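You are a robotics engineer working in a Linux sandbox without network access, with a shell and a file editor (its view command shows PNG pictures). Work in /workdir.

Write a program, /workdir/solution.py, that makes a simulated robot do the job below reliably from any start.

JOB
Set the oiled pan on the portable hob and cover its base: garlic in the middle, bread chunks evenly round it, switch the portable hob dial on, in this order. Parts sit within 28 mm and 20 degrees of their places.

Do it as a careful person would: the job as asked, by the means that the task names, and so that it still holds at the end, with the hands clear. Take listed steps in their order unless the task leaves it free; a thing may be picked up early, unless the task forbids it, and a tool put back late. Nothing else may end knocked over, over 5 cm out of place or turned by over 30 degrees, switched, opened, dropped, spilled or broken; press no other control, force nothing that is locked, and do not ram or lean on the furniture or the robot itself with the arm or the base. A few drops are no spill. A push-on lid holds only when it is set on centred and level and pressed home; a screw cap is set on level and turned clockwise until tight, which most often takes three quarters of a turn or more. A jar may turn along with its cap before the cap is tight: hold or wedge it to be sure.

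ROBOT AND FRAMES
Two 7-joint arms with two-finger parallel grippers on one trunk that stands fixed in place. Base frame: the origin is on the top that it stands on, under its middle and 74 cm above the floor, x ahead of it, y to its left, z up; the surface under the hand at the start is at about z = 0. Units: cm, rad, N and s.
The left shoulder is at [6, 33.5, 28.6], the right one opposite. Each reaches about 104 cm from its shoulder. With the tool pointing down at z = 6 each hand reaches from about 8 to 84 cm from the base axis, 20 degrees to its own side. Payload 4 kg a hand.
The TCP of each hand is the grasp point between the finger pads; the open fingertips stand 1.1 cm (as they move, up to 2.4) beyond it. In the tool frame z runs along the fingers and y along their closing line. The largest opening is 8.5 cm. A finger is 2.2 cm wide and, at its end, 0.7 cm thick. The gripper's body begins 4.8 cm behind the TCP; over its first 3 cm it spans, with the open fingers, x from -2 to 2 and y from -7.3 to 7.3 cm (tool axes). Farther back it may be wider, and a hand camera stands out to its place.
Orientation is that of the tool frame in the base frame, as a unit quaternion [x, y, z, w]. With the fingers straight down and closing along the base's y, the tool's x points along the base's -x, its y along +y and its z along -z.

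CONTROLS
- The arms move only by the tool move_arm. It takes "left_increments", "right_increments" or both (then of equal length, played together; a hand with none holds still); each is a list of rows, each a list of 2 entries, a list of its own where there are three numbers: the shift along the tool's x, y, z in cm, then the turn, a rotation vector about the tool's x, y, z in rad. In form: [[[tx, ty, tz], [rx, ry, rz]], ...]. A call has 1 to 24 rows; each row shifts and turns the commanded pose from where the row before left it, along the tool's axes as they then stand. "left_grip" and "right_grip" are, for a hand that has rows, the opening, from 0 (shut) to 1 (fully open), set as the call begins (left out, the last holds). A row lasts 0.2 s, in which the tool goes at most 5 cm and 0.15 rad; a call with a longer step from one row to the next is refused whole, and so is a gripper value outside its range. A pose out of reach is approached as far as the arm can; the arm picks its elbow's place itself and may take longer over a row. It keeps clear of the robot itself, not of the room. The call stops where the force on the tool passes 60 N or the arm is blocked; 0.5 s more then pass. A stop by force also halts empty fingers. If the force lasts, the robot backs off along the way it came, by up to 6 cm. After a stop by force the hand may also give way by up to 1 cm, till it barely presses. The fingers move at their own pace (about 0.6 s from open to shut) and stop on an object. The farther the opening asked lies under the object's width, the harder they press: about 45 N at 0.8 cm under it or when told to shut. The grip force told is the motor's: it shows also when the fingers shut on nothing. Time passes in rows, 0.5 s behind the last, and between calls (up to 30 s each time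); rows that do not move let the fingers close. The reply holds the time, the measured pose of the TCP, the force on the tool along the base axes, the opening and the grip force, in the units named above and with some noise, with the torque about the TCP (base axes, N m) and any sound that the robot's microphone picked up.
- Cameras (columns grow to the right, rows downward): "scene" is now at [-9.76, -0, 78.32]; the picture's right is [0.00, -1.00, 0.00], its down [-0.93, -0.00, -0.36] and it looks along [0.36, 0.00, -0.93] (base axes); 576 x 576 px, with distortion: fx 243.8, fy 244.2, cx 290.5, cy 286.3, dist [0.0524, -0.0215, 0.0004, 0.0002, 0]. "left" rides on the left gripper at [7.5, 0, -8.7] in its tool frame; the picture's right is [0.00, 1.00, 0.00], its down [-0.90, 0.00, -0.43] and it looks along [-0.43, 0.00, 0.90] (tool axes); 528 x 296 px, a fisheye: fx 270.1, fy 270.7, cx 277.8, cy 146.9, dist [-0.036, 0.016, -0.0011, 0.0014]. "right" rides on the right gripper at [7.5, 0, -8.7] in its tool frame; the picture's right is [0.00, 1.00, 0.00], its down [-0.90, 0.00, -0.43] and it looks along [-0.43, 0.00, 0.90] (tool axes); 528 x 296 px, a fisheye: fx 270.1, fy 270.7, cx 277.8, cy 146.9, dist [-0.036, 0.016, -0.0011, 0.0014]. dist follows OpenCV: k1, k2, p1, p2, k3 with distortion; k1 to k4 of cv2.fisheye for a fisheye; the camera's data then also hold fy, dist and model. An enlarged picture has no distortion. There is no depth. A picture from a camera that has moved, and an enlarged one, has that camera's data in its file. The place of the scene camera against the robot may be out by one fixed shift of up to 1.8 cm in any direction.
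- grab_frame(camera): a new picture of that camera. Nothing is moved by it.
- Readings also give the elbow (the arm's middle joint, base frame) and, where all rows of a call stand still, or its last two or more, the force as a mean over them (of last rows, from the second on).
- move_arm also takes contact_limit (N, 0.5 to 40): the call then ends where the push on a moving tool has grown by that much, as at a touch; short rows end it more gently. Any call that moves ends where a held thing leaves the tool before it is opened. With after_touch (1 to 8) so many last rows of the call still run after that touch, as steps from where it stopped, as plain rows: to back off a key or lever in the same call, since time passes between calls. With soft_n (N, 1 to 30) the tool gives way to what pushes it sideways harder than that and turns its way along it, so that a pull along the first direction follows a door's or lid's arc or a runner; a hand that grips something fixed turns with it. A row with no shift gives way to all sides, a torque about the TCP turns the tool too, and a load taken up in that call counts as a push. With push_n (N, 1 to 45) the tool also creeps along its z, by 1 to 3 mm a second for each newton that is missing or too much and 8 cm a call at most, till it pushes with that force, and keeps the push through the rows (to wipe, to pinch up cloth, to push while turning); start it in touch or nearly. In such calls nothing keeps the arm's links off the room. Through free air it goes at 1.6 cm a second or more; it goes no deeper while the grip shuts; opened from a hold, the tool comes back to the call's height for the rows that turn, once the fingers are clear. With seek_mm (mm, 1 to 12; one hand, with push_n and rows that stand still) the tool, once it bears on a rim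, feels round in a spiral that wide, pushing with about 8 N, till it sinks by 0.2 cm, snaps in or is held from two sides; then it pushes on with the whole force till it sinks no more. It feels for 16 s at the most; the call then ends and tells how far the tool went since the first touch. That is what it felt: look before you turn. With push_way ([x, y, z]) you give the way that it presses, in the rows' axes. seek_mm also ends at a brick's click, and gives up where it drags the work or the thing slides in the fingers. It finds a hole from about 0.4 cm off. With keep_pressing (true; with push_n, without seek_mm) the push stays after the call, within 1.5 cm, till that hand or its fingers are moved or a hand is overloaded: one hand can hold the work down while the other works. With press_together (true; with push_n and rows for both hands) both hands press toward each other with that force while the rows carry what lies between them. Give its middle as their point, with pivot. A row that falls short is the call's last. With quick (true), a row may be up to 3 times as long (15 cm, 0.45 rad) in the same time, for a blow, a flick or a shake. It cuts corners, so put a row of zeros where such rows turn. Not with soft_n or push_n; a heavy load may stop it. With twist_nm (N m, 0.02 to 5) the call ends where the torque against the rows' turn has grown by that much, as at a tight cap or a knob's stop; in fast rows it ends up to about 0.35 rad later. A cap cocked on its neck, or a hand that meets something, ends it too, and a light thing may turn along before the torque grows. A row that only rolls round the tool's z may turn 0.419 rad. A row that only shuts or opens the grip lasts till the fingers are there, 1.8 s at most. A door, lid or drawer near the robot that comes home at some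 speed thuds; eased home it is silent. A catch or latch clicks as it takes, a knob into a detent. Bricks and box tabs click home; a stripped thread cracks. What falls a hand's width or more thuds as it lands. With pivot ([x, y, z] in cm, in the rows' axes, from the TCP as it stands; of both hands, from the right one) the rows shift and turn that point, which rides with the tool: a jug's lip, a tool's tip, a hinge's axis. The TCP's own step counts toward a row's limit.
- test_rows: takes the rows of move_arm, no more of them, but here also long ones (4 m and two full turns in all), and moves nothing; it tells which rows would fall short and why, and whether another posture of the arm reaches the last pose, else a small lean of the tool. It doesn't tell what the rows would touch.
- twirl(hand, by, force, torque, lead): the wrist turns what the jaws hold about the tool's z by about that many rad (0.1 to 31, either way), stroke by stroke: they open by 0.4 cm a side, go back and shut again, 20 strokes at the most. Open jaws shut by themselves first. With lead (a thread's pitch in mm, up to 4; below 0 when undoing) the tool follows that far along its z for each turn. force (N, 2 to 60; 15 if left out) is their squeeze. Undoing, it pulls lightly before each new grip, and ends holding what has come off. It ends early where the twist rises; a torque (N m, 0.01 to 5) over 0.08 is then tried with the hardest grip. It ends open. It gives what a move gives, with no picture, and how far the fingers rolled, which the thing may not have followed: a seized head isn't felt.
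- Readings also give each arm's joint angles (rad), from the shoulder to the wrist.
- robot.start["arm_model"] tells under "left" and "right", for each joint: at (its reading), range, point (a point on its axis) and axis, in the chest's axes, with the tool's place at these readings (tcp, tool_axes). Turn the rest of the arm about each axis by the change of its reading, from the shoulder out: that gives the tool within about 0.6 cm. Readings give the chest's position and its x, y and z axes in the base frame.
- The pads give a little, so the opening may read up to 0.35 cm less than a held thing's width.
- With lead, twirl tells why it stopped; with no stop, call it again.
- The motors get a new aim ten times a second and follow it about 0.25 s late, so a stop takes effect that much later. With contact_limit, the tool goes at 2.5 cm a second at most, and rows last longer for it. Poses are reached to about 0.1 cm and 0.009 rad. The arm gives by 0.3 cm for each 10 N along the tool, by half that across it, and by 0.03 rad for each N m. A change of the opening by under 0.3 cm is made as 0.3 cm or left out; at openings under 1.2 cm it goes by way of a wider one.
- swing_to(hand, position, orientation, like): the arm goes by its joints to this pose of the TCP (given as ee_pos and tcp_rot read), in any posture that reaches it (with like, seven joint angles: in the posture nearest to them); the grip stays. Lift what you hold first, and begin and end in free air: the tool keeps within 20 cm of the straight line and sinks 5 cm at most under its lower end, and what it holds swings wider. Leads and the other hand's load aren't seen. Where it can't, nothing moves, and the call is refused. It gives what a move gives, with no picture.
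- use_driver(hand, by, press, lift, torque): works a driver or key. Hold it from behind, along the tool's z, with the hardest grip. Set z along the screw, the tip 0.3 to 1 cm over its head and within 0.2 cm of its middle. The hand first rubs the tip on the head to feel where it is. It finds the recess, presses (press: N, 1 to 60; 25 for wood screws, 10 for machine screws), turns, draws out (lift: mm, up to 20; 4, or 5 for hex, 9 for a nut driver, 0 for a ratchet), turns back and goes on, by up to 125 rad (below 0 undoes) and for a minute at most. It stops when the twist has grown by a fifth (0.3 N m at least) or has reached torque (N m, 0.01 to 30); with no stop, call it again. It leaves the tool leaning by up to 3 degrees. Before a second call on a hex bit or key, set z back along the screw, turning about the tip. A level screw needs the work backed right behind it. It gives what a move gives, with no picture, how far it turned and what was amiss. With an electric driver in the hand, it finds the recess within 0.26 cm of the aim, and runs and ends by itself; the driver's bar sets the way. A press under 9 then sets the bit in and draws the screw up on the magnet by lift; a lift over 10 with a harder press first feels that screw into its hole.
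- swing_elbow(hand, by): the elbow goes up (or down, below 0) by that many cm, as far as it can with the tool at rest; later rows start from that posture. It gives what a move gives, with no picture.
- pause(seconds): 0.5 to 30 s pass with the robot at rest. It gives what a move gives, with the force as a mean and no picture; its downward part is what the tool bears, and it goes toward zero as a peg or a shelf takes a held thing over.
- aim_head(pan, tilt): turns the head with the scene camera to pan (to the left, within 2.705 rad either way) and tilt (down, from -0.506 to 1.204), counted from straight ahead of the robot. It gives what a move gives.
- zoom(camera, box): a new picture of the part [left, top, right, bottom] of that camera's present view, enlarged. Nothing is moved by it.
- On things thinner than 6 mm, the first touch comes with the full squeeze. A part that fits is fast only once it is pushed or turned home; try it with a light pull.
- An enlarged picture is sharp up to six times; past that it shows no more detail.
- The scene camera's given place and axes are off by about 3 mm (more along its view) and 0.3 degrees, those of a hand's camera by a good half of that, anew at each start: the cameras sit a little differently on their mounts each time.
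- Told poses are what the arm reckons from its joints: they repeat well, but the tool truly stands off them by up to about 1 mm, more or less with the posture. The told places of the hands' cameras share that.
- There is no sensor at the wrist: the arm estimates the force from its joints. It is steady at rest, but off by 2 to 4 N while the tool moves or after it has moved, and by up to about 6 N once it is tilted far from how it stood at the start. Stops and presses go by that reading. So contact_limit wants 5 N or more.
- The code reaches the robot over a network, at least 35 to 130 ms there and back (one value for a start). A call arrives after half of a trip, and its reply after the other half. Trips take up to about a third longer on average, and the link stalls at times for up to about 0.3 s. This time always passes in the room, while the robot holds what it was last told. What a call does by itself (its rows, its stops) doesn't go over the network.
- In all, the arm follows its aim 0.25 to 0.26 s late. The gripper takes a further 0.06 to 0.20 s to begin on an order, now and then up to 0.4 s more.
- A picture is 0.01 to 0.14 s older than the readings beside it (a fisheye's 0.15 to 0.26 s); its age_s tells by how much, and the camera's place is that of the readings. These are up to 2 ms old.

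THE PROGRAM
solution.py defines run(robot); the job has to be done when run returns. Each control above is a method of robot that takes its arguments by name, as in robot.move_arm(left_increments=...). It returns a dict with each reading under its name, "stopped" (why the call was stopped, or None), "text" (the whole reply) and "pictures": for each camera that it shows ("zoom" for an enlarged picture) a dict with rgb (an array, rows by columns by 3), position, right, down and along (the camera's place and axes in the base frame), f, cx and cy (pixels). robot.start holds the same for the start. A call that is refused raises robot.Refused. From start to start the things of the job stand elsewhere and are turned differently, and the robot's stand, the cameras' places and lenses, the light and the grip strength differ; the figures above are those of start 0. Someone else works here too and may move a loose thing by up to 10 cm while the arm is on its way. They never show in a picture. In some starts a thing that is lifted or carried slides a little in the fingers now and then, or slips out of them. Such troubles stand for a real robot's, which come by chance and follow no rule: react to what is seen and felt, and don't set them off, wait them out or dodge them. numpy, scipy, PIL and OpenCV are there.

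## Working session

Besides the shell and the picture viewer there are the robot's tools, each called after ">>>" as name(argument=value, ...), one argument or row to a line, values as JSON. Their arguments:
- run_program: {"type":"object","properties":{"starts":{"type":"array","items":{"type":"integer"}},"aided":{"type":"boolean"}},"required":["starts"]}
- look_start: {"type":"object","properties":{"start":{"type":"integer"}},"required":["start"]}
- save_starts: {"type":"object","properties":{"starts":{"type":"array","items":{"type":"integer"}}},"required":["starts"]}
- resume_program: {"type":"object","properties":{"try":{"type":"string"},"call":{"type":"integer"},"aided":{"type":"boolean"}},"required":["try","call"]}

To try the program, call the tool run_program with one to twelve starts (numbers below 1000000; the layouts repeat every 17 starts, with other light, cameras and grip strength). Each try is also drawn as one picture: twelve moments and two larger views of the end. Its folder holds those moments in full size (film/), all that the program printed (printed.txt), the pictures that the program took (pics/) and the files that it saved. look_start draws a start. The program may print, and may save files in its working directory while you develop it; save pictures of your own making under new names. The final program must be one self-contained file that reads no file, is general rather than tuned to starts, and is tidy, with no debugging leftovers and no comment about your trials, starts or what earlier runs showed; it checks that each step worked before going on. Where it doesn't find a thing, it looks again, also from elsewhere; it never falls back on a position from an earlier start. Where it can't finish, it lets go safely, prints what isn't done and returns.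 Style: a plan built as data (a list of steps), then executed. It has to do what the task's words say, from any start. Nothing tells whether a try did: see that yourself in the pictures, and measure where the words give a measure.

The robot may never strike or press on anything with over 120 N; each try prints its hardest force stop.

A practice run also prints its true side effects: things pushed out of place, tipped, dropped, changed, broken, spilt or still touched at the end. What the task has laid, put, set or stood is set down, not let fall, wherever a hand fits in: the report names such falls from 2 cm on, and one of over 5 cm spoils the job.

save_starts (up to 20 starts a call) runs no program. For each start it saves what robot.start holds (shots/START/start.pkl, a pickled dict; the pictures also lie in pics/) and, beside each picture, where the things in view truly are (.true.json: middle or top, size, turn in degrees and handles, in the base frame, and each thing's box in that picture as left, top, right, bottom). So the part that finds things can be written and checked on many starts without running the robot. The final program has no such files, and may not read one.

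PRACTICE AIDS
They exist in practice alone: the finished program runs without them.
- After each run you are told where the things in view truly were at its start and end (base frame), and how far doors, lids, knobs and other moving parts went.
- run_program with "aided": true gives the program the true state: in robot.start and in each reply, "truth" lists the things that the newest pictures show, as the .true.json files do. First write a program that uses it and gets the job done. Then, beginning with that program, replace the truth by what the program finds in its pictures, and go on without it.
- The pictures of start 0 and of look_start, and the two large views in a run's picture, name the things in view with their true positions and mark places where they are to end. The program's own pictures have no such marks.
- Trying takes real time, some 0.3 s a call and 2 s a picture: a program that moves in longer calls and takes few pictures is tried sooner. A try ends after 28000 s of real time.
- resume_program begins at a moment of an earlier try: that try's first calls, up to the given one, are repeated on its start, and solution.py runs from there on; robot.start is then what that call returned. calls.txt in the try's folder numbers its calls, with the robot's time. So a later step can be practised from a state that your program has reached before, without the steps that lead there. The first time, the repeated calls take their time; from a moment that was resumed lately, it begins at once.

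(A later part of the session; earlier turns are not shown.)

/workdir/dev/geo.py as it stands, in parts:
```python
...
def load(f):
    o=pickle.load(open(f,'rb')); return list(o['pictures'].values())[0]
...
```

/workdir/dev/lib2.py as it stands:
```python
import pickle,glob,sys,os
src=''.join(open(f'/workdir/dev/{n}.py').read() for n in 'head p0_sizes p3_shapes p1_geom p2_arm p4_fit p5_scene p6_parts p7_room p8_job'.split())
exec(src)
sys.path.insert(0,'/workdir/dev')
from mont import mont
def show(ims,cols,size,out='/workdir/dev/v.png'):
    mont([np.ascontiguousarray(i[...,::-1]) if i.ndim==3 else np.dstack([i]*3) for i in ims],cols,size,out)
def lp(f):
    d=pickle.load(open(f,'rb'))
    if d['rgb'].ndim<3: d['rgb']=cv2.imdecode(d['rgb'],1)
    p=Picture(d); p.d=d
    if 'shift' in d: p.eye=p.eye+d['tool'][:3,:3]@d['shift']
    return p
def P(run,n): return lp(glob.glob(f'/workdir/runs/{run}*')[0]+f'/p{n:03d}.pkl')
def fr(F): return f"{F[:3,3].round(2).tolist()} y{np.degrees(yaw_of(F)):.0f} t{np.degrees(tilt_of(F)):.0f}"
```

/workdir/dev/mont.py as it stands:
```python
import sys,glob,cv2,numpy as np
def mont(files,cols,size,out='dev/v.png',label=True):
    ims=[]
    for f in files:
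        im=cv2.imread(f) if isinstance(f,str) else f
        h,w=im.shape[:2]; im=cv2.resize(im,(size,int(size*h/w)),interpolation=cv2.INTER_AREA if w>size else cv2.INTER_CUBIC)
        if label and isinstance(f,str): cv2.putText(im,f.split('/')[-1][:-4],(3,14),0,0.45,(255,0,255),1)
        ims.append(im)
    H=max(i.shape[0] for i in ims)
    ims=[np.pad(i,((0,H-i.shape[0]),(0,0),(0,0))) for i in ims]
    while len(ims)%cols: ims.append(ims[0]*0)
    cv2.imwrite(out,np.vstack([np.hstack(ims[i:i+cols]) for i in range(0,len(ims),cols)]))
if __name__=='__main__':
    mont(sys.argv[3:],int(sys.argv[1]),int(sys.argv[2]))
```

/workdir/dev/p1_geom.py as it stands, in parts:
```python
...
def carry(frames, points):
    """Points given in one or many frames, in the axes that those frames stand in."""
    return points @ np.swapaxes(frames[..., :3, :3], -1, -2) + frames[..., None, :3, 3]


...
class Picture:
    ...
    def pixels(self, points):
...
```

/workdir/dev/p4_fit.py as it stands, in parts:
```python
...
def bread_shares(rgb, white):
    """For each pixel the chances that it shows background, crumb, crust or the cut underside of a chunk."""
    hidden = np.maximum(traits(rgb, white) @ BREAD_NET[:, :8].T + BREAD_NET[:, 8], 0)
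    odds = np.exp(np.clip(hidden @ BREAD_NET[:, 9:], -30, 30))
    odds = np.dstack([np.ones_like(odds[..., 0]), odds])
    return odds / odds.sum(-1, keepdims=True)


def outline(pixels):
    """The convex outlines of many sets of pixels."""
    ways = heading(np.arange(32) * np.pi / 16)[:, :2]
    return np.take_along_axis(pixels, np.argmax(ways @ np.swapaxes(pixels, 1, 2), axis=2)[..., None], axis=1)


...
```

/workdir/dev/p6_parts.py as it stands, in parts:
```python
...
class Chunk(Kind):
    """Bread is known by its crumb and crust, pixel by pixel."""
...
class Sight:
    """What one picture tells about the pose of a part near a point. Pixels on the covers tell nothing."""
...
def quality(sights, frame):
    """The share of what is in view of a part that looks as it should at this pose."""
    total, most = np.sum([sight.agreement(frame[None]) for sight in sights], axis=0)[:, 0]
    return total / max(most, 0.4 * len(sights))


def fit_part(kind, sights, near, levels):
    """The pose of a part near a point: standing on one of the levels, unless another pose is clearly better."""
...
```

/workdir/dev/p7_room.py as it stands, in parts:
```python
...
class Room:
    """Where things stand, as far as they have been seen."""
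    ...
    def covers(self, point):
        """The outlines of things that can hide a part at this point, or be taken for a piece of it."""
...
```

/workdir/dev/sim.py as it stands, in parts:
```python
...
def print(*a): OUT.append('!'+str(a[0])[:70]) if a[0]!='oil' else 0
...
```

```bash
cd /workdir; f(){ grep -v "measure_pan\|look_at_dial\|oil\|\] survey" runs/018_start$1/log.txt | cut -c1-165 | sed 's/stopped in //; s/; the commanded pose is now the measured one//'; }; f 3 | sed -n 1,32p; echo ======; f 12 | tail -32 | head -22
```

```text
[62] !!     g[22.8, -1.4, 1.2]y168 t100 | b[24.1, -22.1, 3.2]y166 | b[42.7, -14.9, 3.2]y92 | b[35.2, -7.4, 3.2]y-7 | b[34.9, -22.6, 3.2]y2 | b[39.8, -30.6, 1.6]y-114
[125] lower_pan [39.03, 13.86, 5.2] y120 t0 
[162] examine [22.9, -1.36, 1.19] y171 t114 q0.93 TRUE [23.1, -1.2, 0.8] y176.0 t151 
[180] glance False [22.9, -1.36, 1.19] y171 t114 q0.75 p25 TRUE [23.1, -1.2, 0.8] y176.0 t151 
[199] examine [23.01, -1.21, 0.93] y177 t155 q0.79 TRUE [23.1, -1.2, 0.8] y176.0 t151 
[225] examine [23.28, -1.35, 0.98] y-2 t97 q0.77 TRUE [23.1, -1.2, 0.8] y176.0 t151 
[240] glance True [23.19, -1.13, 0.98] y-4 t97 q0.91 p34 TRUE [23.1, -1.2, 0.8] y176.0 t151 
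[249] pick cost 9.6 w3.04 gap 0.7 slant 23 2.70>2.83/3.3 goal [39.5, -45.0, 1.16] y11 t32 call 100 
[259] in hand F0.0 p35 [39.45, -45.05, 6.08] y11 t32 TRUE [32.7, -1.2, 0.9] y140.0 t0
[259] !! lay a garlic clove in place 0: the garlic clove has slipped
[292] !!     g[32.7, -1.2, 0.9]y145 | b[42.7, -14.9, 3.2]y92 | b[24.1, -22.1, 3.2]y166 | b[35.2, -7.4, 3.2]y-7 | b[19.2, -9.7, 1.6]y-104 | b[34.9, -22.6, 3.2]y2 | b[
[313] examine [32.66, -1.09, 0.91] y141 t0 q0.90 TRUE [32.7, -1.2, 0.9] y140.0 t0 
[313] !! lay a garlic clove in place 0: the fingers cannot get at a garlic clove
[357] !!     g[32.7, -1.1, 0.9]y141 | b[42.7, -14.9, 3.2]y92 | b[35.2, -7.4, 3.2]y-7 | b[24.1, -22.1, 3.2]y166 | b[19.2, -9.7, 1.6]y-104 | b[39.8, -30.6, 1.6]y-114 |
[372] examine [32.71, -1.08, 0.9] y144 t0 q0.96 TRUE [32.7, -1.2, 0.9] y140.0 t0 
[396] glance False [32.71, -1.08, 0.9] y144 t0 q0.90 p68 TRUE [32.7, -1.2, 0.9] y140.0 t0 
[404] examine [32.7, -1.11, 0.91] y143 t0 q0.95 TRUE [32.7, -1.2, 0.9] y140.0 t0 
[412] STOP move_arm row 3 (right hand): the force on the tool changed by as much as was asked; the commanded pose now lies on the row's line, as far along
[412] !! lay a garlic clove in place 0: the right arm ended 1.4 cm and 0.01 rad short (row 3 (right hand): the force on the tool changed by as much as was
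[446] !!     g[32.7, -1.1, 0.9]y143 | b[42.7, -14.9, 3.2]y92 | b[35.2, -7.4, 3.2]y-7 | b[24.1, -22.1, 3.2]y166 | b[19.2, -9.7, 1.6]y-104 | b[34.9, -22.6, 3.2]y2 | b[
[454] examine [32.69, -1.11, 0.9] y142 t0 q0.91 TRUE [32.7, -1.2, 0.9] y140.0 t0 
[454] !! lay a garlic clove in place 0: the fingers cannot get at a garlic clove
[496] !!     g[32.7, -1.1, 0.9]y142 | b[42.7, -14.9, 3.2]y92 | b[19.2, -9.7, 1.6]y-104 | b[24.1, -22.1, 3.2]y166 | b[35.2, -7.4, 3.2]y-7 | b[34.9, -22.6, 3.2]y2 | b[
[503] examine [32.71, -1.1, 0.92] y142 t0 q0.90 TRUE [32.7, -1.2, 0.9] y140.0 t0 
[519] glance True [32.68, -0.97, 0.92] y143 t0 q0.84 p103 TRUE [32.7, -1.2, 0.9] y140.0 t0 
[522] STOP move_arm row 3 (right hand): the force on the tool changed by as much as was asked; the commanded pose now lies on the row's line, as far along
[522] !! lay a garlic clove in place 0: the right arm ended 1.6 cm and 0.01 rad short (row 3 (right hand): the force on the tool changed by as much as was
[556] !!     g[32.7, -1.1, 0.9]y143 | b[42.7, -14.9, 3.2]y92 | b[35.2, -7.4, 3.2]y-7 | b[19.2, -9.7, 1.6]y-104 | b[24.1, -22.1, 3.2]y166 | b[39.8, -30.6, 1.6]y-114 |
[571] examine [32.68, -1.08, 0.9] y143 t0 q0.96 TRUE [32.7, -1.2, 0.9] y140.0 t0 
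[594] glance False [32.68, -1.08, 0.9] y143 t0 q0.90 p120 TRUE [32.7, -1.2, 0.9] y140.0 t0 
[602] examine [32.7, -1.1, 0.9] y143 t0 q0.94 TRUE [32.7, -1.2, 0.9] y140.0 t0 
[611] STOP move_arm row 2 (right hand): the force on the tool changed by as much as was asked; the commanded pose now lies on the row's line, as far along
======
[484] glance True [43.29, 18.21, 7.2] y35 t0 q0.85 p67 TRUE [43.4, 18.1, 7.2] y49.0 t0 
[492] examine [44.16, -15.44, 3.06] y91 t0 q0.93 TRUE [44.3, -15.5, 3.1] y90.0 t0 
[500] glance True [44.22, -15.48, 3.06] y88 t0 q1.00 p70 TRUE [44.3, -15.5, 3.1] y90.0 t0 
[506] STOP move_arm row 3 (right hand): the held thing left the tool
[508] pick cost 2.3 w3.67 gap 0.7 slant 0 3.25>3.31/2.4 goal [34.35, 18.25, 7.2] y135 t0 call 242 
[512] in hand F1.8 p71 [34.4, 18.17, 12.15] y135 t0 TRUE [34.6, 18.3, 12.1] y135.0 t1
[520] glance True [34.36, 18.23, 7.2] y137 t0 q0.92 p72 TRUE [34.5, 18.3, 7.2] y137.0 t0 
[537] examine [30.06, -29.91, 1.58] y-146 t0 q0.88 TRUE [30.0, -30.0, 1.5] y-147.0 t0 
[561] glance True [30.05, -29.96, 1.58] y-147 t0 q0.89 p75 TRUE [30.0, -30.0, 1.5] y-147.0 t0 
[572] pick cost 4.0 w5.00 gap 0.7 slant 15 4.58>4.61/0.0 4.27>4.35/0.9 3.96>4.03/3.1 goal [38.0, -16.5, 3.1] y-164 t0 call 265 
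[577] in hand F3.9 p76 [38.03, -16.51, 8.08] y-164 t0 TRUE [38.1, -16.6, 8.0] y-163.0 t1
[589] examine [38.05, -16.61, 3.09] y-164 t0 q0.91 TRUE [38.0, -16.6, 3.1] y-163.0 t0 
[601] glance True [37.97, -16.59, 3.09] y-166 t0 q0.97 p79 TRUE [38.0, -16.6, 3.1] y-163.0 t0 
[608] pick cost 2.3 w3.67 gap 0.7 slant 0 3.25>3.28/2.7 goal [34.35, 9.35, 7.2] y-135 t0 call 284 
[614] in hand F1.8 p80 [34.28, 9.37, 12.14] y-135 t0 TRUE [34.3, 9.5, 12.1] y-133.0 t0
[622] glance True [34.43, 9.48, 7.2] y-137 t0 q0.97 p81 TRUE [34.3, 9.4, 7.2] y-133.0 t0 
[642] examine [48.24, -2.44, 2.45] y159 t40 q0.82 TRUE [48.4, -2.4, 2.4] y161.0 t39 
[656] glance True [48.32, -2.51, 2.45] y162 t40 q0.86 p86 TRUE [48.4, -2.4, 2.4] y161.0 t39 
[662] STOP move_arm row 3 (right hand): the held thing left the tool
[662] !! lay a bread chunk in place 8: the right arm ended 2.4 cm and 0.00 rad short (row 3 (right hand): the held thing left the tool; the commanded pose
[696] !!     g[38.8, 13.8, 6.6]y-90 | b[34.4, 9.5, 7.2]y-137 | b[44.4, 13.8, 7.2]y2 | b[33.7, 14.0, 7.2]y176 | b[38.7, 8.8, 7.2]y-89 | b[38.9, 18.7, 7.2]y88 | b[34.4
[729] !! lay a bread chunk in place 8: a bread chunk is not where it was seen
```

```bash
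cd /workdir; rm -f dev/v.png; cat > /tmp/a.py <<'E'
exec(open('/workdir/dev/lib2.py').read())
import glob
for r in ('018_start12',):
    for f in sorted(glob.glob(f'/workdir/runs/{r}/p*.pkl'))[80:106]:
        d=pickle.load(open(f,'rb')); print(f[-7:-4],round(d['t']),d['who'][-3:],end=' | ')
ims=[P('018_start3',n).rgb for n in (23,25,34,68)]+[P('018_start12',n).rgb for n in (82,86,101,102)]
show(ims,4,380)
E
OMP_NUM_THREADS=1 python /tmp/a.py; ls -la dev/v.png
```

```text
081 622 ['glance', 'look_closely', 'zoom'] | 082 624 ['examine', 'look_closely', 'zoom'] | 083 629 ['examine', 'look_closely', 'zoom'] | 084 637 ['examine', 'look_closely', 'zoom'] | 085 642 ['examine', 'look_closely', 'zoom'] | 086 656 ['glance', 'look_closely', 'zoom'] | 087 673 ['measure_pan', 'look_wide', 'look'] | 088 676 ['measure_pan', 'look_wide', 'look'] | 089 678 ['survey', 'look_wide', 'look'] | 090 678 ['survey', 'look_sharp', 'zoom'] | 091 680 ['survey', 'look_wide', 'look'] | 092 680 ['survey', 'look_sharp', 'zoom'] | 093 684 ['survey', 'look_wide', 'look'] | 094 684 ['survey', 'look_sharp', 'zoom'] | 095 688 ['survey', 'look_wide', 'look'] | 096 688 ['survey', 'look_sharp', 'zoom'] | 097 693 ['survey', 'look_wide', 'look'] | 098 693 ['survey', 'look_sharp', 'zoom'] | 099 696 ['survey', 'look_wide', 'look'] | 100 696 ['survey', 'look_sharp', 'zoom'] | 101 704 ['examine', 'look_closely', 'zoom'] | 102 708 ['examine', 'look_closely', 'zoom'] | 103 720 ['examine', 'look_closely', 'zoom'] | 104 729 ['examine', 'look_closely', 'zoom'] | 105 738 ['measure_pan', 'look_wide', 'look'] | 106 741 ['measure_pan', 'look_wide', 'look'] | -rw-r--r-- 1 agent agent 1341475 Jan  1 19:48 dev/v.png
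```

View /workdir/dev/v.png

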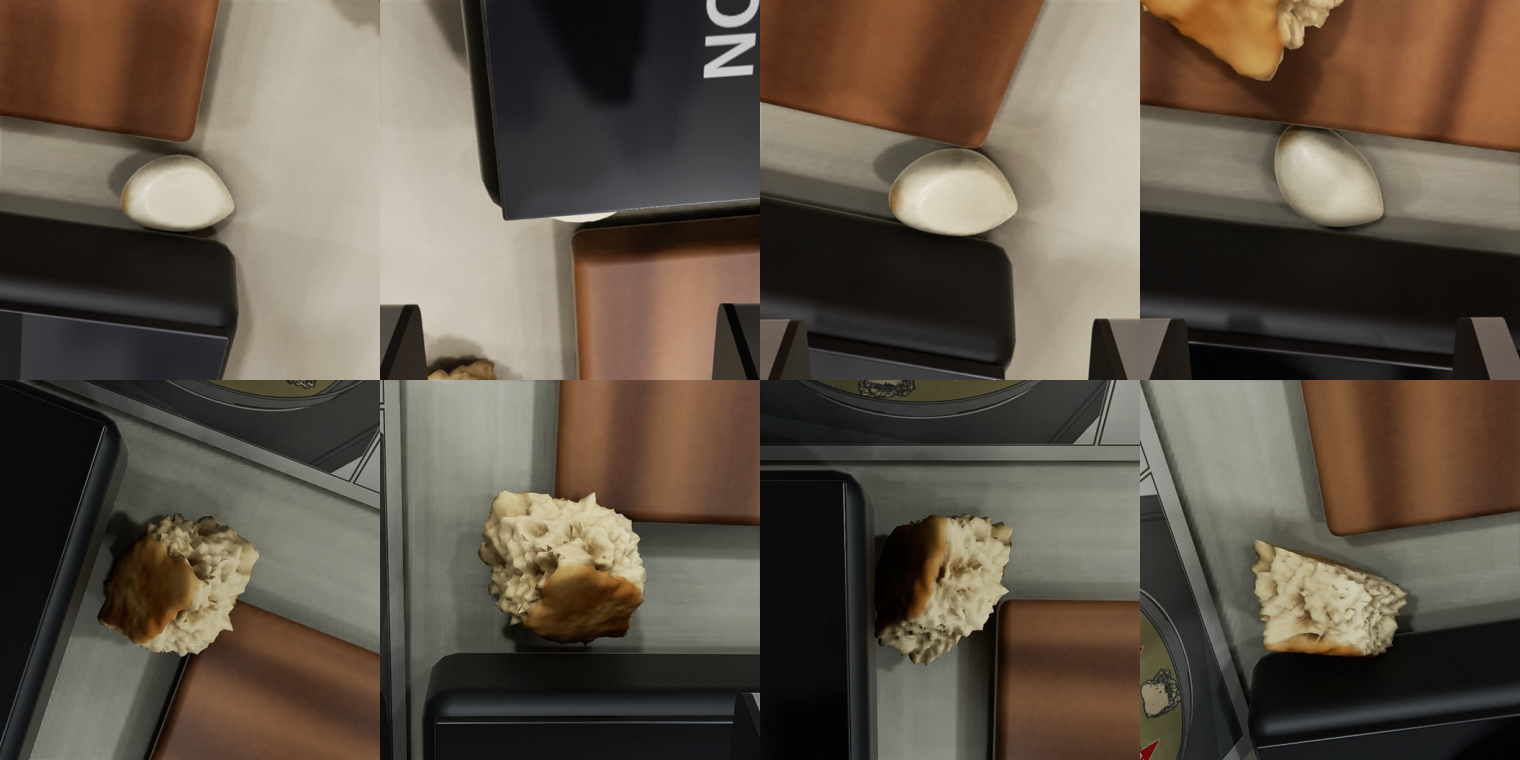

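```bash
cd /workdir; rm -f dev/v.png; grep "survey\|!!  " runs/018_start12/log.txt | sed -n '5,8p' | cut -c1-420; cat > /tmp/a.py <<'E'
exec(open('/workdir/dev/lib2.py').read())
ps=[P('018_start12',n) for n in (101,102,103,104)]
print([t for t in ps[0].d['truth'] if t['name']=='bread chunk'][-1]); print([t for t in ps[0].d['truth'] if 'hob' in t['name'] or 'board' in t['name']])
K=Chunk(); room=Room([]); room.hob=ps[0].d['hob']; room.pan=ps[0].d['pan']; W=ps[0].d['white']
near=np.array([49.3,-1.8,2.0])
S=[Sight(K,p,W,near,room.covers(near)) for p in ps]
F=fit_part(K,S,near,[0.0]); print(fr(F),quality(S,F),[round(quality([s],F),2) for s in S])
ims=[];ims2=[]
for s in S:
    im=s.picture.rgb.copy(); sc=3; im=cv2.resize(im,None,fx=sc,fy=sc)
    for c in room.covers(near): cv2.polylines(im,[cv2.convexHull((s.picture.pixels(c)*sc).astype(np.int32))],True,(0,0,255),1)
    cv2.polylines(im,[(outline(s.picture.pixels(carry(F,K.corners))[None])[0]*sc).astype(np.int32)],True,(0,255,0),1)
    cv2.polylines(im,[(s.picture.pixels(carry(F,CHUNK_CRUST))*sc).astype(np.int32)],True,(255,0,0),1)
    ims.append(im); ims2.append((bread_shares(s.picture.rgb,W)[...,[2,1,3]]*255).astype(np.uint8))
show(ims+ims2,4,380)
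E
OMP_NUM_THREADS=1 python /tmp/a.py; ls -la dev/v.png
```

```text
[696] survey (5s) shift [0.08 0.08 0.02] hob [38.8, 13.4, 5.2] y0 t0 board [36.5, -15.2, 1.6] y0 t0 leaflet [52.8, -15.5, 0.0] y0 t27 call 335
[696] !!     g[38.8, 13.8, 6.6]y-90 | b[34.4, 9.5, 7.2]y-137 | b[44.4, 13.8, 7.2]y2 | b[33.7, 14.0, 7.2]y176 | b[38.7, 8.8, 7.2]y-89 | b[38.9, 18.7, 7.2]y88 | b[34.4, 18.2, 7.2]y137 | b[43.2, 18.2, 7.2]y48 | b[48.9, -2.1, 1.5]y-21 t114
[762] survey (5s) shift [0.08 0.08 0.02] hob [38.8, 13.4, 5.2] y0 t0 board [36.5, -15.35, 1.6] y0 t0 leaflet [52.8, -15.5, 0.0] y0 t27 call 373
[762] !!     g[38.8, 13.8, 6.6]y-90 | b[34.4, 9.5, 7.2]y-137 | b[44.4, 13.8, 7.2]y2 | b[38.9, 18.7, 7.2]y88 | b[38.7, 8.8, 7.2]y-89 | b[33.7, 14.0, 7.2]y176 | b[34.4, 18.2, 7.2]y137 | b[43.2, 18.2, 7.2]y48 | b[43.3, 10.6, 8.1]y-101 t23
{'name': 'bread chunk', 'centre': [39.0, 18.8, 7.2], 'size': [4.7, 3.8, 3.0], 'yaw': 89.0, 'tilt': 0, 'foot_top_z': [5.7, 8.7]}
[{'name': 'bread board', 'centre': [36.5, -15.6, 0.8], 'size': [24.0, 24.0, 1.6], 'yaw': -91.0, 'tilt': 0, 'foot_top_z': [0.0, 1.6]}]
[49.27, -1.73, 2.17] y157 t59 0.6434798864061642 [np.float64(0.43), np.float64(0.76), np.float64(0.66), np.float64(0.77)]
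-rw-r--r-- 1 agent agent 743142 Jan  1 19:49 dev/v.png
```

View /workdir/dev/v.png

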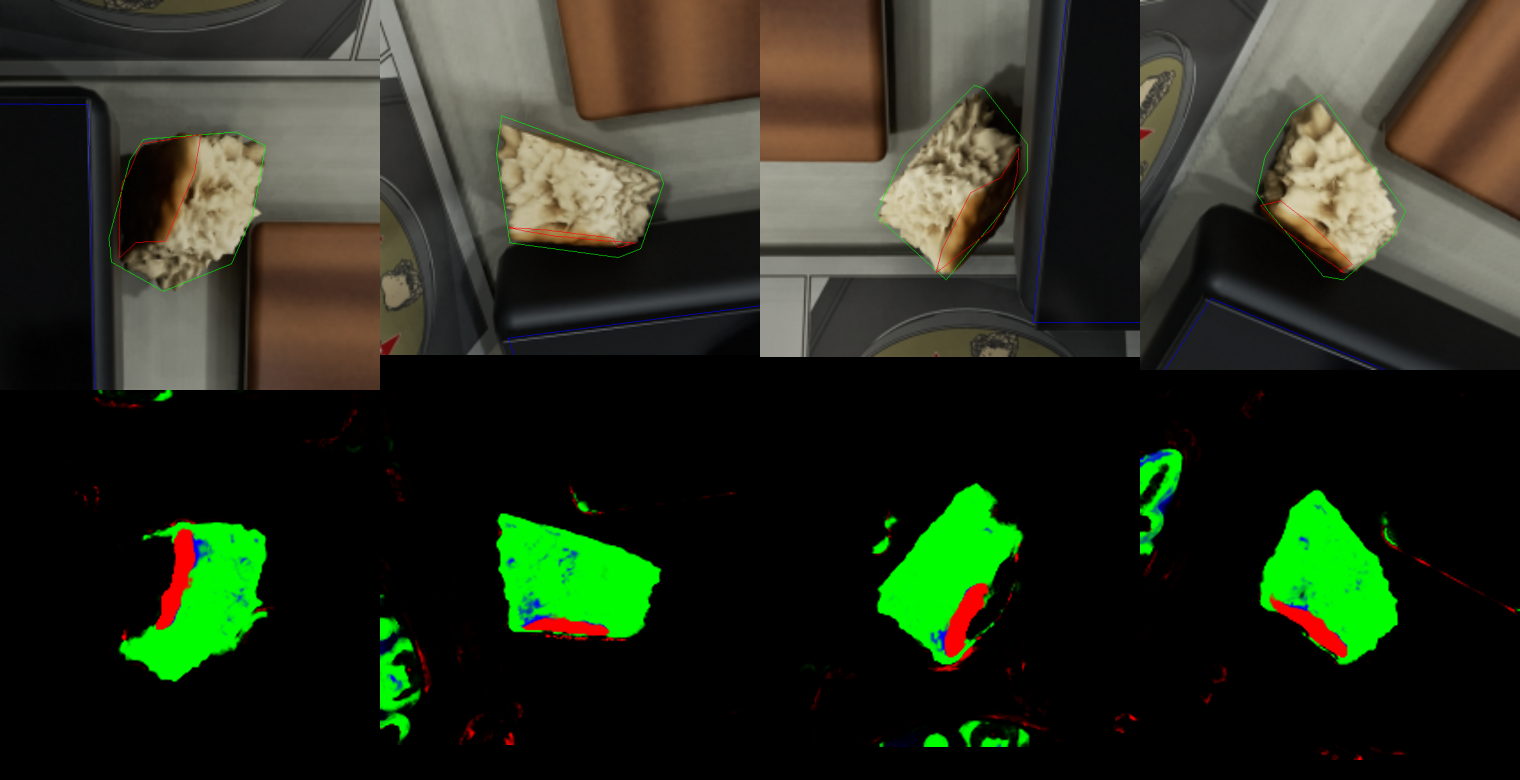

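```bash
cd /workdir
for r in runs/015* runs/017_start2 runs/018_start*; do echo $r $(grep -h "look_at_dial" $r/log.txt $r/printed.txt 2>/dev/null | head -2 | sed 's/.*look_at_dial//; s/ t0.*TRUE/ T/; s/yNone.*//') $(grep -h "survey" $r/log.txt $r/printed.txt 2>/dev/null| head -1 | sed 's/.*shift//; s/call.*//'); done; python - <<'E'
import json,glob
for s in range(17):
    f=glob.glob(f'/workdir/shots/{s}/pics/*scene*.true.json')+glob.glob(f'/workdir/shots/{s}/*scene*.true.json')
    T=json.load(open(f[0])); T=T if isinstance(T,list) else T.get('things',T)
    if s==0: print(str(T)[:900])
E
```

```text
runs/015_start1 [23.64, 2.07, 7.3] y42 T [23.8, 1.9, 6.3] [23.85, 2.01, 7.3] y44 T [23.8, 1.9, 6.3] [ 0.1 -0.02 0.03] hob [39.0, 8.6, 5.2] y0 t0 board [35.5, -19.8, 1.6] y0 t0 leaflet [50.01, -25.25, 0.0] y2 t27
runs/017_start2 [23.87, 1.83, 7.3] y44 T [23.8, 1.9, 6.3] [23.75, 1.83, 7.3] y44 T [23.8, 1.9, 6.3] [-0.05 0.03 -0.01] hob [39.2, 8.6, 5.2] y0 t0 board [35.35, -22.5, 1.6] y3 t0 leaflet [52.19, -18.0, 0.0] y2 t27
runs/018_start0 [19.02, -2.81, 7.3] y44 T [18.8, -3.1, 6.3] [18.96, -3.14, 7.3] y44 T [18.8, -3.1, 6.3] [0.04 0.16 0.01] hob [34.2, 3.6, 5.2] y0 t0 board [30.35, -25.0, 1.6] y0 t0 leaflet [48.0, -25.75, 0.0] y0 t27
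runs/018_start10 [24.05, -8.02, 7.3] y44 T [23.8, -8.1, 6.3] [23.72, -8.26, 7.3] y46 T [23.8, -8.1, 6.3] [-0.06 0.19 -0.02] hob [39.2, -1.4, 5.2] y0 t0 board [36.35, -30.35, 1.6] y0 t0 leaflet [52.8, -30.75, 0.0] y0 t27
runs/018_start12 [23.71, 7.08, 7.3] y44 T [23.8, 6.9, 6.3] [23.8, 6.87, 7.3] y44 T [23.8, 6.9, 6.3] [0.08 0.08 0.02] hob [38.8, 13.4, 5.2] y0 t0 board [36.5, -15.65, 1.6] y0 t0 leaflet [52.8, -15.5, 0.0] y0 t27
runs/018_start15 [23.89, 1.72, 7.3] y44 T [23.8, 1.9, 6.3] [23.53, 1.96, 7.3] y44 T [23.8, 1.9, 6.3] [-0.21 -0.02 -0.05] hob [39.4, 8.4, 5.2] y0 t0 board [35.0, -20.15, 1.6] y0 t0 leaflet [51.33, -20.5, 0.0] y-2 t27
runs/018_start3 [23.93, 7.03, 7.3] y44 T [23.8, 6.9, 6.3] [23.57, 6.85, 7.3] y44 T [23.8, 6.9, 6.3] [-0.12 0.16 -0.03] hob [39.2, 13.8, 5.2] y0 t0 board [35.0, -15.0, 1.6] y0 t0 leaflet [52.4, -14.75, 0.0] y0 t27
runs/018_start8 [23.99, 7.0, 7.3] y44 T [23.8, 6.9, 6.3] [23.75, 6.79, 7.3] y44 T [23.8, 6.9, 6.3] [-0.06 0.15 -0.02] hob [39.2, 13.8, 5.2] y0 t0 board [35.2, -15.0, 1.6] y0 t0 leaflet [52.8, -14.75, 0.0] y0 t27
[{'name': 'oiled pan', 'centre': [47.2, 26.5, 3.3], 'size': [21.6, 34.4, 6.6], 'yaw': 15.0, 'tilt': 0, 'foot_top_z': [0.0, 6.6], 'box': [168, 194, 264, 246]}, {'name': 'garlic clove', 'centre': [43.6, -16.4, 0.9], 'size': [3.5, 2.2, 1.7], 'yaw': -55.0, 'tilt': 0, 'foot_top_z': [0.0, 1.8], 'box': [329, 224, 337, 230]}, {'name': 'bread chunk', 'centre': [27.3, -11.7, 2.3], 'size': [4.7, 3.8, 3.0], 'yaw': -178.0, 'tilt': 43, 'foot_top_z': [-0.1, 4.8], 'box': [320, 260, 330, 273]}, {'name': 'bread chunk', 'centre': [29.6, -38.6, 2.4], 'size': [4.7, 3.8, 3.0], 'yaw': -73.0, 'tilt': 32, 'foot_top_z': [-0.3, 5.1], 'box': [394, 253, 408, 265]}, {'name': 'bread chunk', 'centre': [13.4, -18.8, 1.5], 'size': [4.7, 3.8, 3.0], 'yaw':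 -22.0, 'tilt': 0, 'foot_top_z': [0.0, 3.0], 'box': [341, 298, 353, 312]}, {'name': 'bread chunk', 'centre': [22.6, -34.9, 3.1], 'size': [4.7, 3.8, 3.0], 'yaw': -23.0, 't
```

```bash
cd /workdir; cat dev/lib.py dev/train.py dev/gen.py; cat dev/sim.py; cat dev/t9.py
```

```text
import pickle,glob,sys,os
exec(open('/workdir/dev/head.py').read()); exec(open('/workdir/dev/p1_geom.py').read())
sys.path.insert(0,'/workdir/dev')
from mont import mont
RUN={int(d.split('start')[1]):d for d in glob.glob('/workdir/runs/01[12]_start*')}
def pic(f):
    o=pickle.load(open(f,'rb'))
    return Picture(list(o['pictures'].values())[0] if 'pictures' in o else o)
def truth(s): return pickle.load(open(RUN[s]+'/truth.pkl','rb'))
def show(ims,cols,size,out='/workdir/dev/v.png'):
    mont([np.ascontiguousarray(i[...,::-1]) if i.ndim==3 else np.dstack([i]*3) for i in ims],cols,size,out)
def logs(rgb):
    L=np.log(rgb.astype(np.float32)+8); return np.dstack([L[...,0]-L[...,1],L[...,1]-L[...,2],L[...,1]])
_W={}
def white(s,side='right'):
    if (s,side) not in _W:
        g=np.stack(np.meshgrid(np.arange(12,48,.5),np.arange(-45,45,.5),[0.]),-1)[:,:,0]; v=[]
        for f in glob.glob(RUN[s]+f'/s_{side}*.pkl'):
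            p=pic(f); x=logs(p.sample(p.rgb,g)).reshape(-1,3); v.append(x[x[:,2]>np.percentile(x[:,2],75)])
        _W[s,side]=np.median(np.vstack(v),0)
    return _W[s,side]
def tpose(t): return upright(t['centre'],np.radians(t['yaw']))
def zooms(name,ok=lambda t:True):
    for s in range(17):
        T=truth(s)
        for i,t in enumerate(T):
            fs=sorted(glob.glob(RUN[s]+f'/z_{i}_*.pkl'))
            if t['name']==name and fs and ok(t): yield s,i,t,fs
def hob_of(s): return np.array([t for t in truth(s) if t['name']=='portable hob dial'][0]['centre'])*[1,1,0]+[15,6.5,0]
exec(open('dev/lib.py').read()); exec(open('dev/p4_fit.py').read())
from scipy.spatial import ConvexHull
from scipy.optimize import minimize
def scaled(p,P,res=0.05):
    p=copy(p); k=length(P-p.eye)/res/p.focal[0]; h,w=p.rgb.shape[:2]; size=(round(w*k),round(h*k)); k=np.divide(size,(w,h))
    p.rgb=cv2.resize(p.rgb,size,interpolation=cv2.INTER_AREA); p.focal=p.focal*k; p.middle=(p.middle+.5)*k-.5; return p
def poly(shape,px,hull=False):
    m=np.zeros(shape[:2],np.uint8); px=(px*16).astype(np.int32)
    cv2.fillPoly(m,[cv2.convexHull(px) if hull else px],1,shift=4); return m
def hob_mask(p,s):
    g=p.ground(np.dstack(np.meshgrid(np.arange(p.rgb.shape[1]),np.arange(p.rgb.shape[0]))),5.2)-hob_of(s)
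    return (np.abs(g[...,0]+2.5)<15)&(np.abs(g[...,1])<13)
def area(px): return (px[:,0]*np.roll(px[:,1],-1)-px[:,1]*np.roll(px[:,0],-1)).sum()/2
def labels(p,s,O,M,i,res):
    k=lambda r:cv2.getStructuringElement(cv2.MORPH_ELLIPSE,(2*max(1,round(r/res))+1,)*2)
    sil=poly(p.rgb.shape,p.pixels(carry(O,M['hull'])),True); lab=np.full(sil.shape,-1)
    lab[cv2.dilate(sil,k(M.get('slack',.12)))==0]=0; inner=cv2.erode(sil,k(M.get('slack',.12)))>0; lab[inner]=1
    for c,n in ((2,'crust'),(3,'base')):
        if n not in M: continue
        px=p.pixels(carry(O,M[n])); m=poly(sil.shape,px)
        if area(px)>-0.6/res**2: lab[(cv2.dilate(m,k(.15))>0)&inner]=-1
        if area(px)>0.8/res**2: lab[cv2.erode(m,k(.08))>0]=c
    for j,t in enumerate(truth(s) if s is not None else []):
        if j!=i and t['name']=='bread chunk':
            m=np.zeros_like(sil); c=p.pixels(np.array(t['centre']))
            if np.abs(c).max()<2000: cv2.circle(m,tuple(c.astype(int).tolist()),int(3.1/res),1,-1); lab[m>0]=-1
    if s is not None: lab[hob_mask(p,s)&(lab!=0)]=-1
    return lab
def augment(rgb,rs):
    x=rgb.astype(np.float32)*np.exp(rs.normal(0,.1))
    if rs.rand()<.5: x=blurred(x,rs.uniform(.3,.7))
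    x=x+rs.normal(0,rs.uniform(0,2.5),x.shape[:2])[...,None]+rs.normal(0,rs.uniform(0,1.2),x.shape)
    return np.clip(x,0,255).astype(np.uint8)
def train(X,Y,H=16,steps=12000,seed=0,init=None):
    rs=np.random.RandomState(seed); mu,sd=X.mean(0),X.std(0); Z=((X-mu)/sd).astype(np.float32)
    W=[rs.normal(0,.5,(8,H)).astype(np.float32),rs.normal(0,.3,H).astype(np.float32),rs.normal(0,.2,(H,3)).astype(np.float32)]
    m=[w*0 for w in W]; v=[w*0 for w in W]
    for it in range(steps):
        b=rs.randint(len(Z),size=1024); x=Z[b]; h=np.maximum(x@W[0]+W[1],0); o=np.c_[np.zeros(len(b),np.float32),h@W[2]]
        P=np.exp(o-o.max(1,keepdims=True)); P/=P.sum(1,keepdims=True); py=P[np.arange(len(b)),Y[b]].copy(); P[np.arange(len(b)),Y[b]]-=1
        d=P[:,1:]*(py[:,None]**.3)/len(b); dh=(d@W[2].T)*(h>0); g=[x.T@dh+2e-5*W[0],dh.sum(0),h.T@d+2e-5*W[2]]
        lr=.02*(1-it/steps)+1e-4
        for j in range(3): m[j]=.9*m[j]+.1*g[j]; v[j]=.999*v[j]+.001*g[j]**2; W[j]=W[j]-lr*m[j]/(np.sqrt(v[j]/(1-.999**(it+1)))+1e-8)
    pr=np.c_[np.zeros(len(Z)),np.maximum(Z@W[0]+W[1],0)@W[2]].argmax(1)
    print('confusion',[[round(float((pr[Y==a]==b).mean()),3) for b in range(4)] for a in np.unique(Y)],np.bincount(Y))
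    return np.c_[(W[0]/sd[:,None]).T,W[1]-(mu/sd)@W[0],W[2]].astype(np.float32).round(2)
def dataset(items,M,rs,reps=3,per=(900,450,300,450)):
    X=[];Y=[]
    for it in items:
        for r in range(reps):
            res=rs.uniform(.042,.06) if r<reps-1 else rs.uniform(.06,.09); p=scaled(it['pic'],it['O'][:3,3],res); p.middle=p.middle+it['shift']/res
            lab=labels(p,it['s'],it['O'],M,it['i'],res); F=traits(augment(p.rgb,rs),it['white']+rs.normal(0,1,3)*[.012,.02,.05])
            near=cv2.dilate((lab>0).astype(np.uint8),np.ones((int(1.6/res),)*2))>0
            for c,sel,n in ((0,lab==0,per[0]//2),(0,(lab==0)&near,per[0]//2),(1,lab==1,per[1]),(2,lab==2,per[2]),(3,lab==3,per[3])):
                x=F[sel]
                if len(x)>20: X.append(x[rs.randint(len(x),size=n)]); Y.append(np.full(n,c))
    return np.vstack(X),np.concatenate(Y)
def prepare(it,res=.05):
    p=scaled(it['pic'],it['O'][:3,3],res); S=bread_shares(p.rgb,it['white'])
    if it['s'] is not None: S[hob_mask(p,it['s'])]=.25
    it['p']=p; it['S']=S; it['sums']=[row_sums(x*res**2) for x in (S[...,1]+.5*S[...,3]-S[...,0],S[...,2]-S[...,1]-.5*S[...,3],.5*S[...,3]-.5*S[...,1])]
def value(it,hull,crust,base,shift):
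    px=lambda x:it['p'].pixels(x)+np.reshape(shift,(-1,1,2))/.05
    v,a=enclosed(it['sums'][0],outline(px(hull)))
    for sums,x in zip(it['sums'][1:],(crust,base)):
        if x is not None: w,b=enclosed(sums,px(x)); v=v+w*(b>0)
    return v,a*.05**2
def draw(it,M):
    im=it['p'].rgb.copy(); S=it['S']; cl=(S[...,1:2]*[0,200,0]+S[...,2:3]*[255,60,0]+S[...,3:4]*[80,80,255]).astype(np.uint8)
    px=lambda x:(it['p'].pixels(carry(it['O'],x))+it['shift']/.05)
    for x in (im,cl):
        cv2.polylines(x,[(outline(px(M['hull'])[None])[0]*16).astype(np.int32)],True,(255,0,255),1,shift=4)
        for n in ('crust','base'):
            if n in M and area(px(M[n]))>0: cv2.polylines(x,[(px(M[n])*16).astype(np.int32)],True,(0,255,255),1,shift=4)
    c=px(np.zeros((1,3)))[0].astype(int); cut=lambda x:cv2.getRectSubPix(x,(140,140),tuple(map(float,c)))
    return cut(im),cut(cl)
def fib(n):
    k=np.arange(n)+.5; z=1-2*k/n; return np.c_[np.sqrt(1-z*z)[:,None]*heading(k*2.399963)[:,:2],z]

def refine_model(items,M,iters=60):
    names=[n for n in ('hull','crust','base') if n in M]; m={n:0*M[n] for n in names}
    for k in range(iters):
        grad={n:0*M[n] for n in names}
        for it in items:
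            for n in names:
                N=M[n].size; d=np.eye(N).reshape(N,-1,3)*.04; X=carry(it['O'],np.concatenate([M[n]+d,M[n]-d])); px=it['p'].pixels(X)+it['shift']/.05
                v,a=enclosed(it['sums'][('hull','crust','base').index(n)],outline(px) if n=='hull' else px)
                if a.mean()>100: grad[n]+=it.get('w',1)*((v[:N]-v[N:])/.08).reshape(-1,3)
        for n in names:
            g=grad[n]/len(items); m[n]=.7*m[n]+g; M[n]=M[n]+np.clip(m[n]*(.25 if n=='hull' else .08),-.04,.04)*(1-.8*k/iters)
        M['hull']=np.clip(M['hull'],[-2.35,-1.9,-1.5],[2.35,1.9,1.5])
        if 'base' in M: M['base'][:,2]=-1.5
def reshift(items,M,r=.5):
    g=np.stack(np.meshgrid(*[np.arange(-r,r+.01,.025)]*2),-1).reshape(-1,2)
    for it in items:
        c=lambda n:carry(it['O'],M[n])[None] if n in M else None
        v,a=value(it,c('hull'),c('crust'),c('base'),g); it['shift']=g[v.argmax()]; it['q']=(v/a)[v.argmax()]
    print('q',np.percentile([it['q'] for it in items],[5,25,50,95]).round(3),np.std([it['shift'] for it in items],0).round(2),np.mean([it['shift'] for it in items],0).round(2))
def save(name,M,net,items): pickle.dump((M,net,[{k:it[k] for k in ('pic','s','i','O','shift','white','w') if k in it} for it in items]),open(name,'wb'))
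import pickle,sys,numpy as np,textwrap
exec(open('dev/lib.py').read())
from scipy.spatial import ConvexHull
M,net,_=pickle.load(open(sys.argv[1],'rb')); T=pickle.load(open('dev/clove.pkl','rb'))
def num(x): s=f'{x:.2f}'.rstrip('0').rstrip('.'); return '0' if s in('-0','') else s
def table(name,A,per):
    rows=['['+', '.join(num(x) for x in r)+']' for r in A]
    return f'{name} = np.array([\n'+',\n'.join('    '+', '.join(rows[i:i+per]) for i in range(0,len(rows),per))+'])\n'
def thin(P,tol):
    P=list(P)
    while True:
        off=[np.linalg.norm(np.cross(P[i]-P[i-1],P[(i+1)%len(P)]-P[i-1]))/np.linalg.norm(P[(i+1)%len(P)]-P[i-1]) for i in range(len(P))]
        if min(off)>tol: return np.array(P)
        P.pop(int(np.argmin(off)))
H=M['hull'][ConvexHull(M['hull']).vertices]
s='\n# A bread chunk in its own frame: the corners of its hull, and the rims of its crust and of its cut underside.\n'
s+=table('CHUNK_HULL',H[np.argsort(H[:,2])],5)+table('CHUNK_CRUST',thin(M['crust'],.07),5)+table('CHUNK_CUT',thin(M['base'],.1),5)
s+='\n# The garlic clove as oval sections (x, y, z, half width, half height) from root to tip, and its flat underside.\n'
s+=table('CLOVE_SECTIONS',T,3)+'CLOVE_FLAT = -0.85\n'
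s+='\n# How bread looks. Each row is a unit that weighs the eight traits of a pixel, adds a bias and, where the sum is\n# positive, votes for crumb, crust and cut face.\n'
s+=table('BREAD_NET',net,1)
open('dev/p3_shapes.py','w').write(s)
"""Offline planning test: ideal robot, perception from truth.  python dev/sim.py [-v] [-jSEED] starts"""
exec(open('/workdir/dev/lib2.py').read())
import time,traceback
RUN={int(d.split('start')[1]):d for d in glob.glob('/workdir/runs/01[12]_start*')}
truth=lambda s:pickle.load(open(RUN[s]+'/truth.pkl','rb'))
TL={(it['s'],it['i']):it['O'] for it in pickle.load(open('/workdir/dev/state3.pkl','rb'))[2] if it['O'][2,2]<.99}
W={}; OUT=[]
_kinds={Clove:Clove(),Chunk:Chunk()}; _Cl,_Ch=Clove,Chunk
Clove=lambda:_kinds[_Cl]; Chunk=lambda:_kinds[_Ch]
class Fake:
    class Refused(Exception): pass
    def __init__(s,n):
        s.start=pickle.load(open(f'/workdir/shots/{n}/start.pkl','rb')); s.state=dict(s.start); s.arms={a:Arm(s,a) for a in('left','right')}; s.t=0; s.n=0
        s.pose={a:s.arms[a].pose for a in s.arms}; s.ready=set()
    def out(s):
        for a,T in s.pose.items():
            A=s.arms[a]; s.state[a+'_ee_pos']=T[:3,3].tolist(); s.state[a+'_tcp_rot']=Rotation.from_matrix(T[:3,:3]).as_quat().tolist(); q=A.angles(T)
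            s.state[a+'_elbow']=(pose(A.shoulder)@spin(2,q[0])@spin(1,q[1])@pose(A.upper*UP))[:3,3].tolist(); s.state[a+'_joint angles']=[0]*7
        s.state['stopped']=None; s.n+=1; return dict(s.state)
    def move_arm(s,**k):
        for a in s.arms:
            for sh,tu in k.get(a+'_increments',[]):
                if length(np.array(sh))>5 or length(np.array(tu))>.15: raise s.Refused(f'row too long {sh} {tu}')
                s.pose[a]=s.pose[a]@pose(sh,Rotation.from_rotvec(tu).as_matrix()); s.t+=.2
                q=s.arms[a].angles(s.pose[a]); L=s.arms[a].limits
                if a in s.ready and (abs(q)>L).any(): OUT.append(f'LIMIT {a} {q.round(2)}')
            if a+'_grip' in k:
                w=k[a+'_grip']*8.5; s.state[a+'_width']=max(w,.35); s.state[a+'_grasp_force']=3 if w<W.get('w',0) else 0
        s.t+=.5; return s.out()
    def swing_to(s,hand,position,orientation,like): s.pose[hand]=pose(position,Rotation.from_quat(orientation).as_matrix()); s.ready.add(hand); return s.out()
    def grab_frame(s,camera):
        C=s.pose[camera]@s.arms[camera].mount; s.t+=.1; W['pics']=W.get('pics',0)+1
        return {'pictures':dict.fromkeys((camera,'zoom'),dict(s.start['pictures'][camera],position=C[:3,3],right=C[:3,0],down=C[:3,1],along=C[:3,2]))}
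    def zoom(s,camera,box): return s.grab_frame(camera)
def noisy(F,p=.08,a=.03): return pose([*W['rng'].normal(0,p,2),0])@F@spin(2,W['rng'].normal(0,a))
table_tone=lambda v:np.zeros(3)+v[0].eye*0
find_hob=lambda v:W['hob']; find_board=lambda v,w:W['board']; find_leaflet=lambda v:W['leaflet']
find_dial=lambda p,n:upright(n,W['dial'])
find_oil=lambda v,w,n,r:(raised(W['pan'],PAN_FLOOR),1)
find_pan=lambda v,w,n,r:noisy(W['pan'],.1,.02) if length(W['pan'][:2,3]-n[:2])<5 else None
def near(p): return min(W['parts'],key=lambda q:length((q.frame-p.frame)[:3,3]))
Cook.parts_in=lambda c,t,k,n:[Part(k,noisy(p.frame)) for p in W['parts'] if p.kind is k]
def _ex(c,part):
    pics=[]
    for _ in range(4 if tilt_of(part.frame)>.1 else 2):
        c.travel(c.right,c.room.next_view(c.right,part,CLOSE_UP,pics)); pics.append(c.right.look())
    part.frame=noisy(near(part).frame)
Cook.examine=_ex
def _gl(c,p): p.frame=noisy(near(p).frame); return True
Cook.glance=_gl
Cook.look_in_hand=lambda c:None
_pick,_put,_low,_sw=Cook.pick,Cook.put,Cook.lower_pan,Cook.switch_on
def pick(c,m):
    W['w']=m.width; W['held']=near(m.part); sl=lambda T:f'{np.degrees(np.pi-tilt_of(T@m.grip)):.0f}'
    d=c.room.in_pan(m.goal[:3,3]); OUT.append((f'{m.cost:.1f}' if m.cost<3 else f'{m.cost:.1f}/w{m.width:.1f}/s{sl(m.part.frame)},{sl(m.goal)}') if d else f'ASIDE({m.part.frame[:2,3].round().astype(int)} t{np.degrees(tilt_of(m.part.frame)):.0f}>{np.degrees(tilt_of(m.goal)):.0f} c{m.cost:.1f} w{m.width:.1f} s{sl(m.part.frame)},{sl(m.goal)})')
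    _pick(c,m)
def put(c,goal):
    p=W['held']; _put(c,goal); W['w']=0
    p.frame=noisy(goal if tilt_of(goal)>.75 else upright(goal[:3,3]*[1,1,0]+(c.room.levels_at(goal[:3,3])[0]+p.kind.stand)*UP,yaw_of(goal)),.12,.05)
def low(c,g): OUT.append(f'pan side {np.degrees(np.arctan2(g[1,3],g[0,3])):.0f}'); _low(c,g); W['pan']=noisy(c.room.pan,.2,.02)
Cook.pick,Cook.put,Cook.lower_pan=pick,put,low
_fo=Arm.follow
def fo(a,p,**k):
    _fo(a,p,**k)
    if 'twist_nm' in k: W['dial']=DIAL_ON
Arm.follow=fo
_ro=Arm.route
def ro(a,*x,**k):
    try: return _ro(a,*x,**k)
    except Trouble:
        W['fail']=(a,a.pose,x); OUT.append('ROUTE '+'>'.join(f.name for f in traceback.extract_stack()[-5:-2])); raise
Arm.route=ro
def print(*a): OUT.append('!'+str(a[0])[:70]) if a[0]!='oil' else 0
def world(s,seed=0):
    T={t['name']:t for t in truth(s)}; W.clear(); W['rng']=np.random.default_rng(seed*100+s); W['dial']=DIAL_OFF
    W['hob']=pose(np.array(T['portable hob dial']['centre'])*[1,1,0]+[15.2,6.7,5.2])
    P=T['oiled pan']; hd=np.radians(P['yaw']-90); W['pan']=upright((P['centre']-6.4*heading(hd))*[1,1,0],hd)
    B=T['bread board']; W['board']=upright(np.add(B['centre'],[0,0,.8]),np.radians(B['yaw'])); F=T['leaflet']; fy=np.radians(F['yaw']+90)
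    W['leaflet']=upright((F['centre']-9.65*heading(fy))*[1,1,0],fy)@spin(1,LEAFLET_LEAN); K={k.name:k for k in _kinds.values()}
    W['parts']=[Part(K[t['name']],TL.get((s,i),upright(t['centre'],np.radians(t['yaw']))@spin(0,np.radians(t['tilt'])))) for i,t in enumerate(truth(s)) if t['name'] in K]
def go(s,seed=0):
    world(s,seed); OUT.clear(); r=Fake(s); t=time.time()
    try: run(r)
    except Exception: OUT.append(traceback.format_exc()[-600:])
    o=[x for i,x in enumerate(OUT) if x not in OUT[max(i-2,0):i] or x[0].isdigit()]
    sys.stdout.write(f'{s}: cpu {time.time()-t:.0f} t {r.t:.0f} | '+' | '.join(o).replace('!Done: the pan is on the hob with its base covered, and the hob is on.','OK')+'\n'); sys.stdout.flush()
if __name__=='__main__':
    seed=next((int(a[2:]) for a in sys.argv if a[:2]=='-j'),0)
    for s in [int(a) for a in sys.argv[1:] if a[0]!='-']: go(s,seed)
__name__='x'
exec(open('/workdir/dev/sim.py').read()); from builtins import print as pr
def setup(s):
    world(s); c=Cook(Fake(s)); c.get_ready(); r=c.room; r.hob,r.board,r.leaflet=W['hob'],W['board'],W['leaflet']; r.parts=[Part(p.kind,p.frame) for p in W['parts']]; c.park(c.right); return c,r
```

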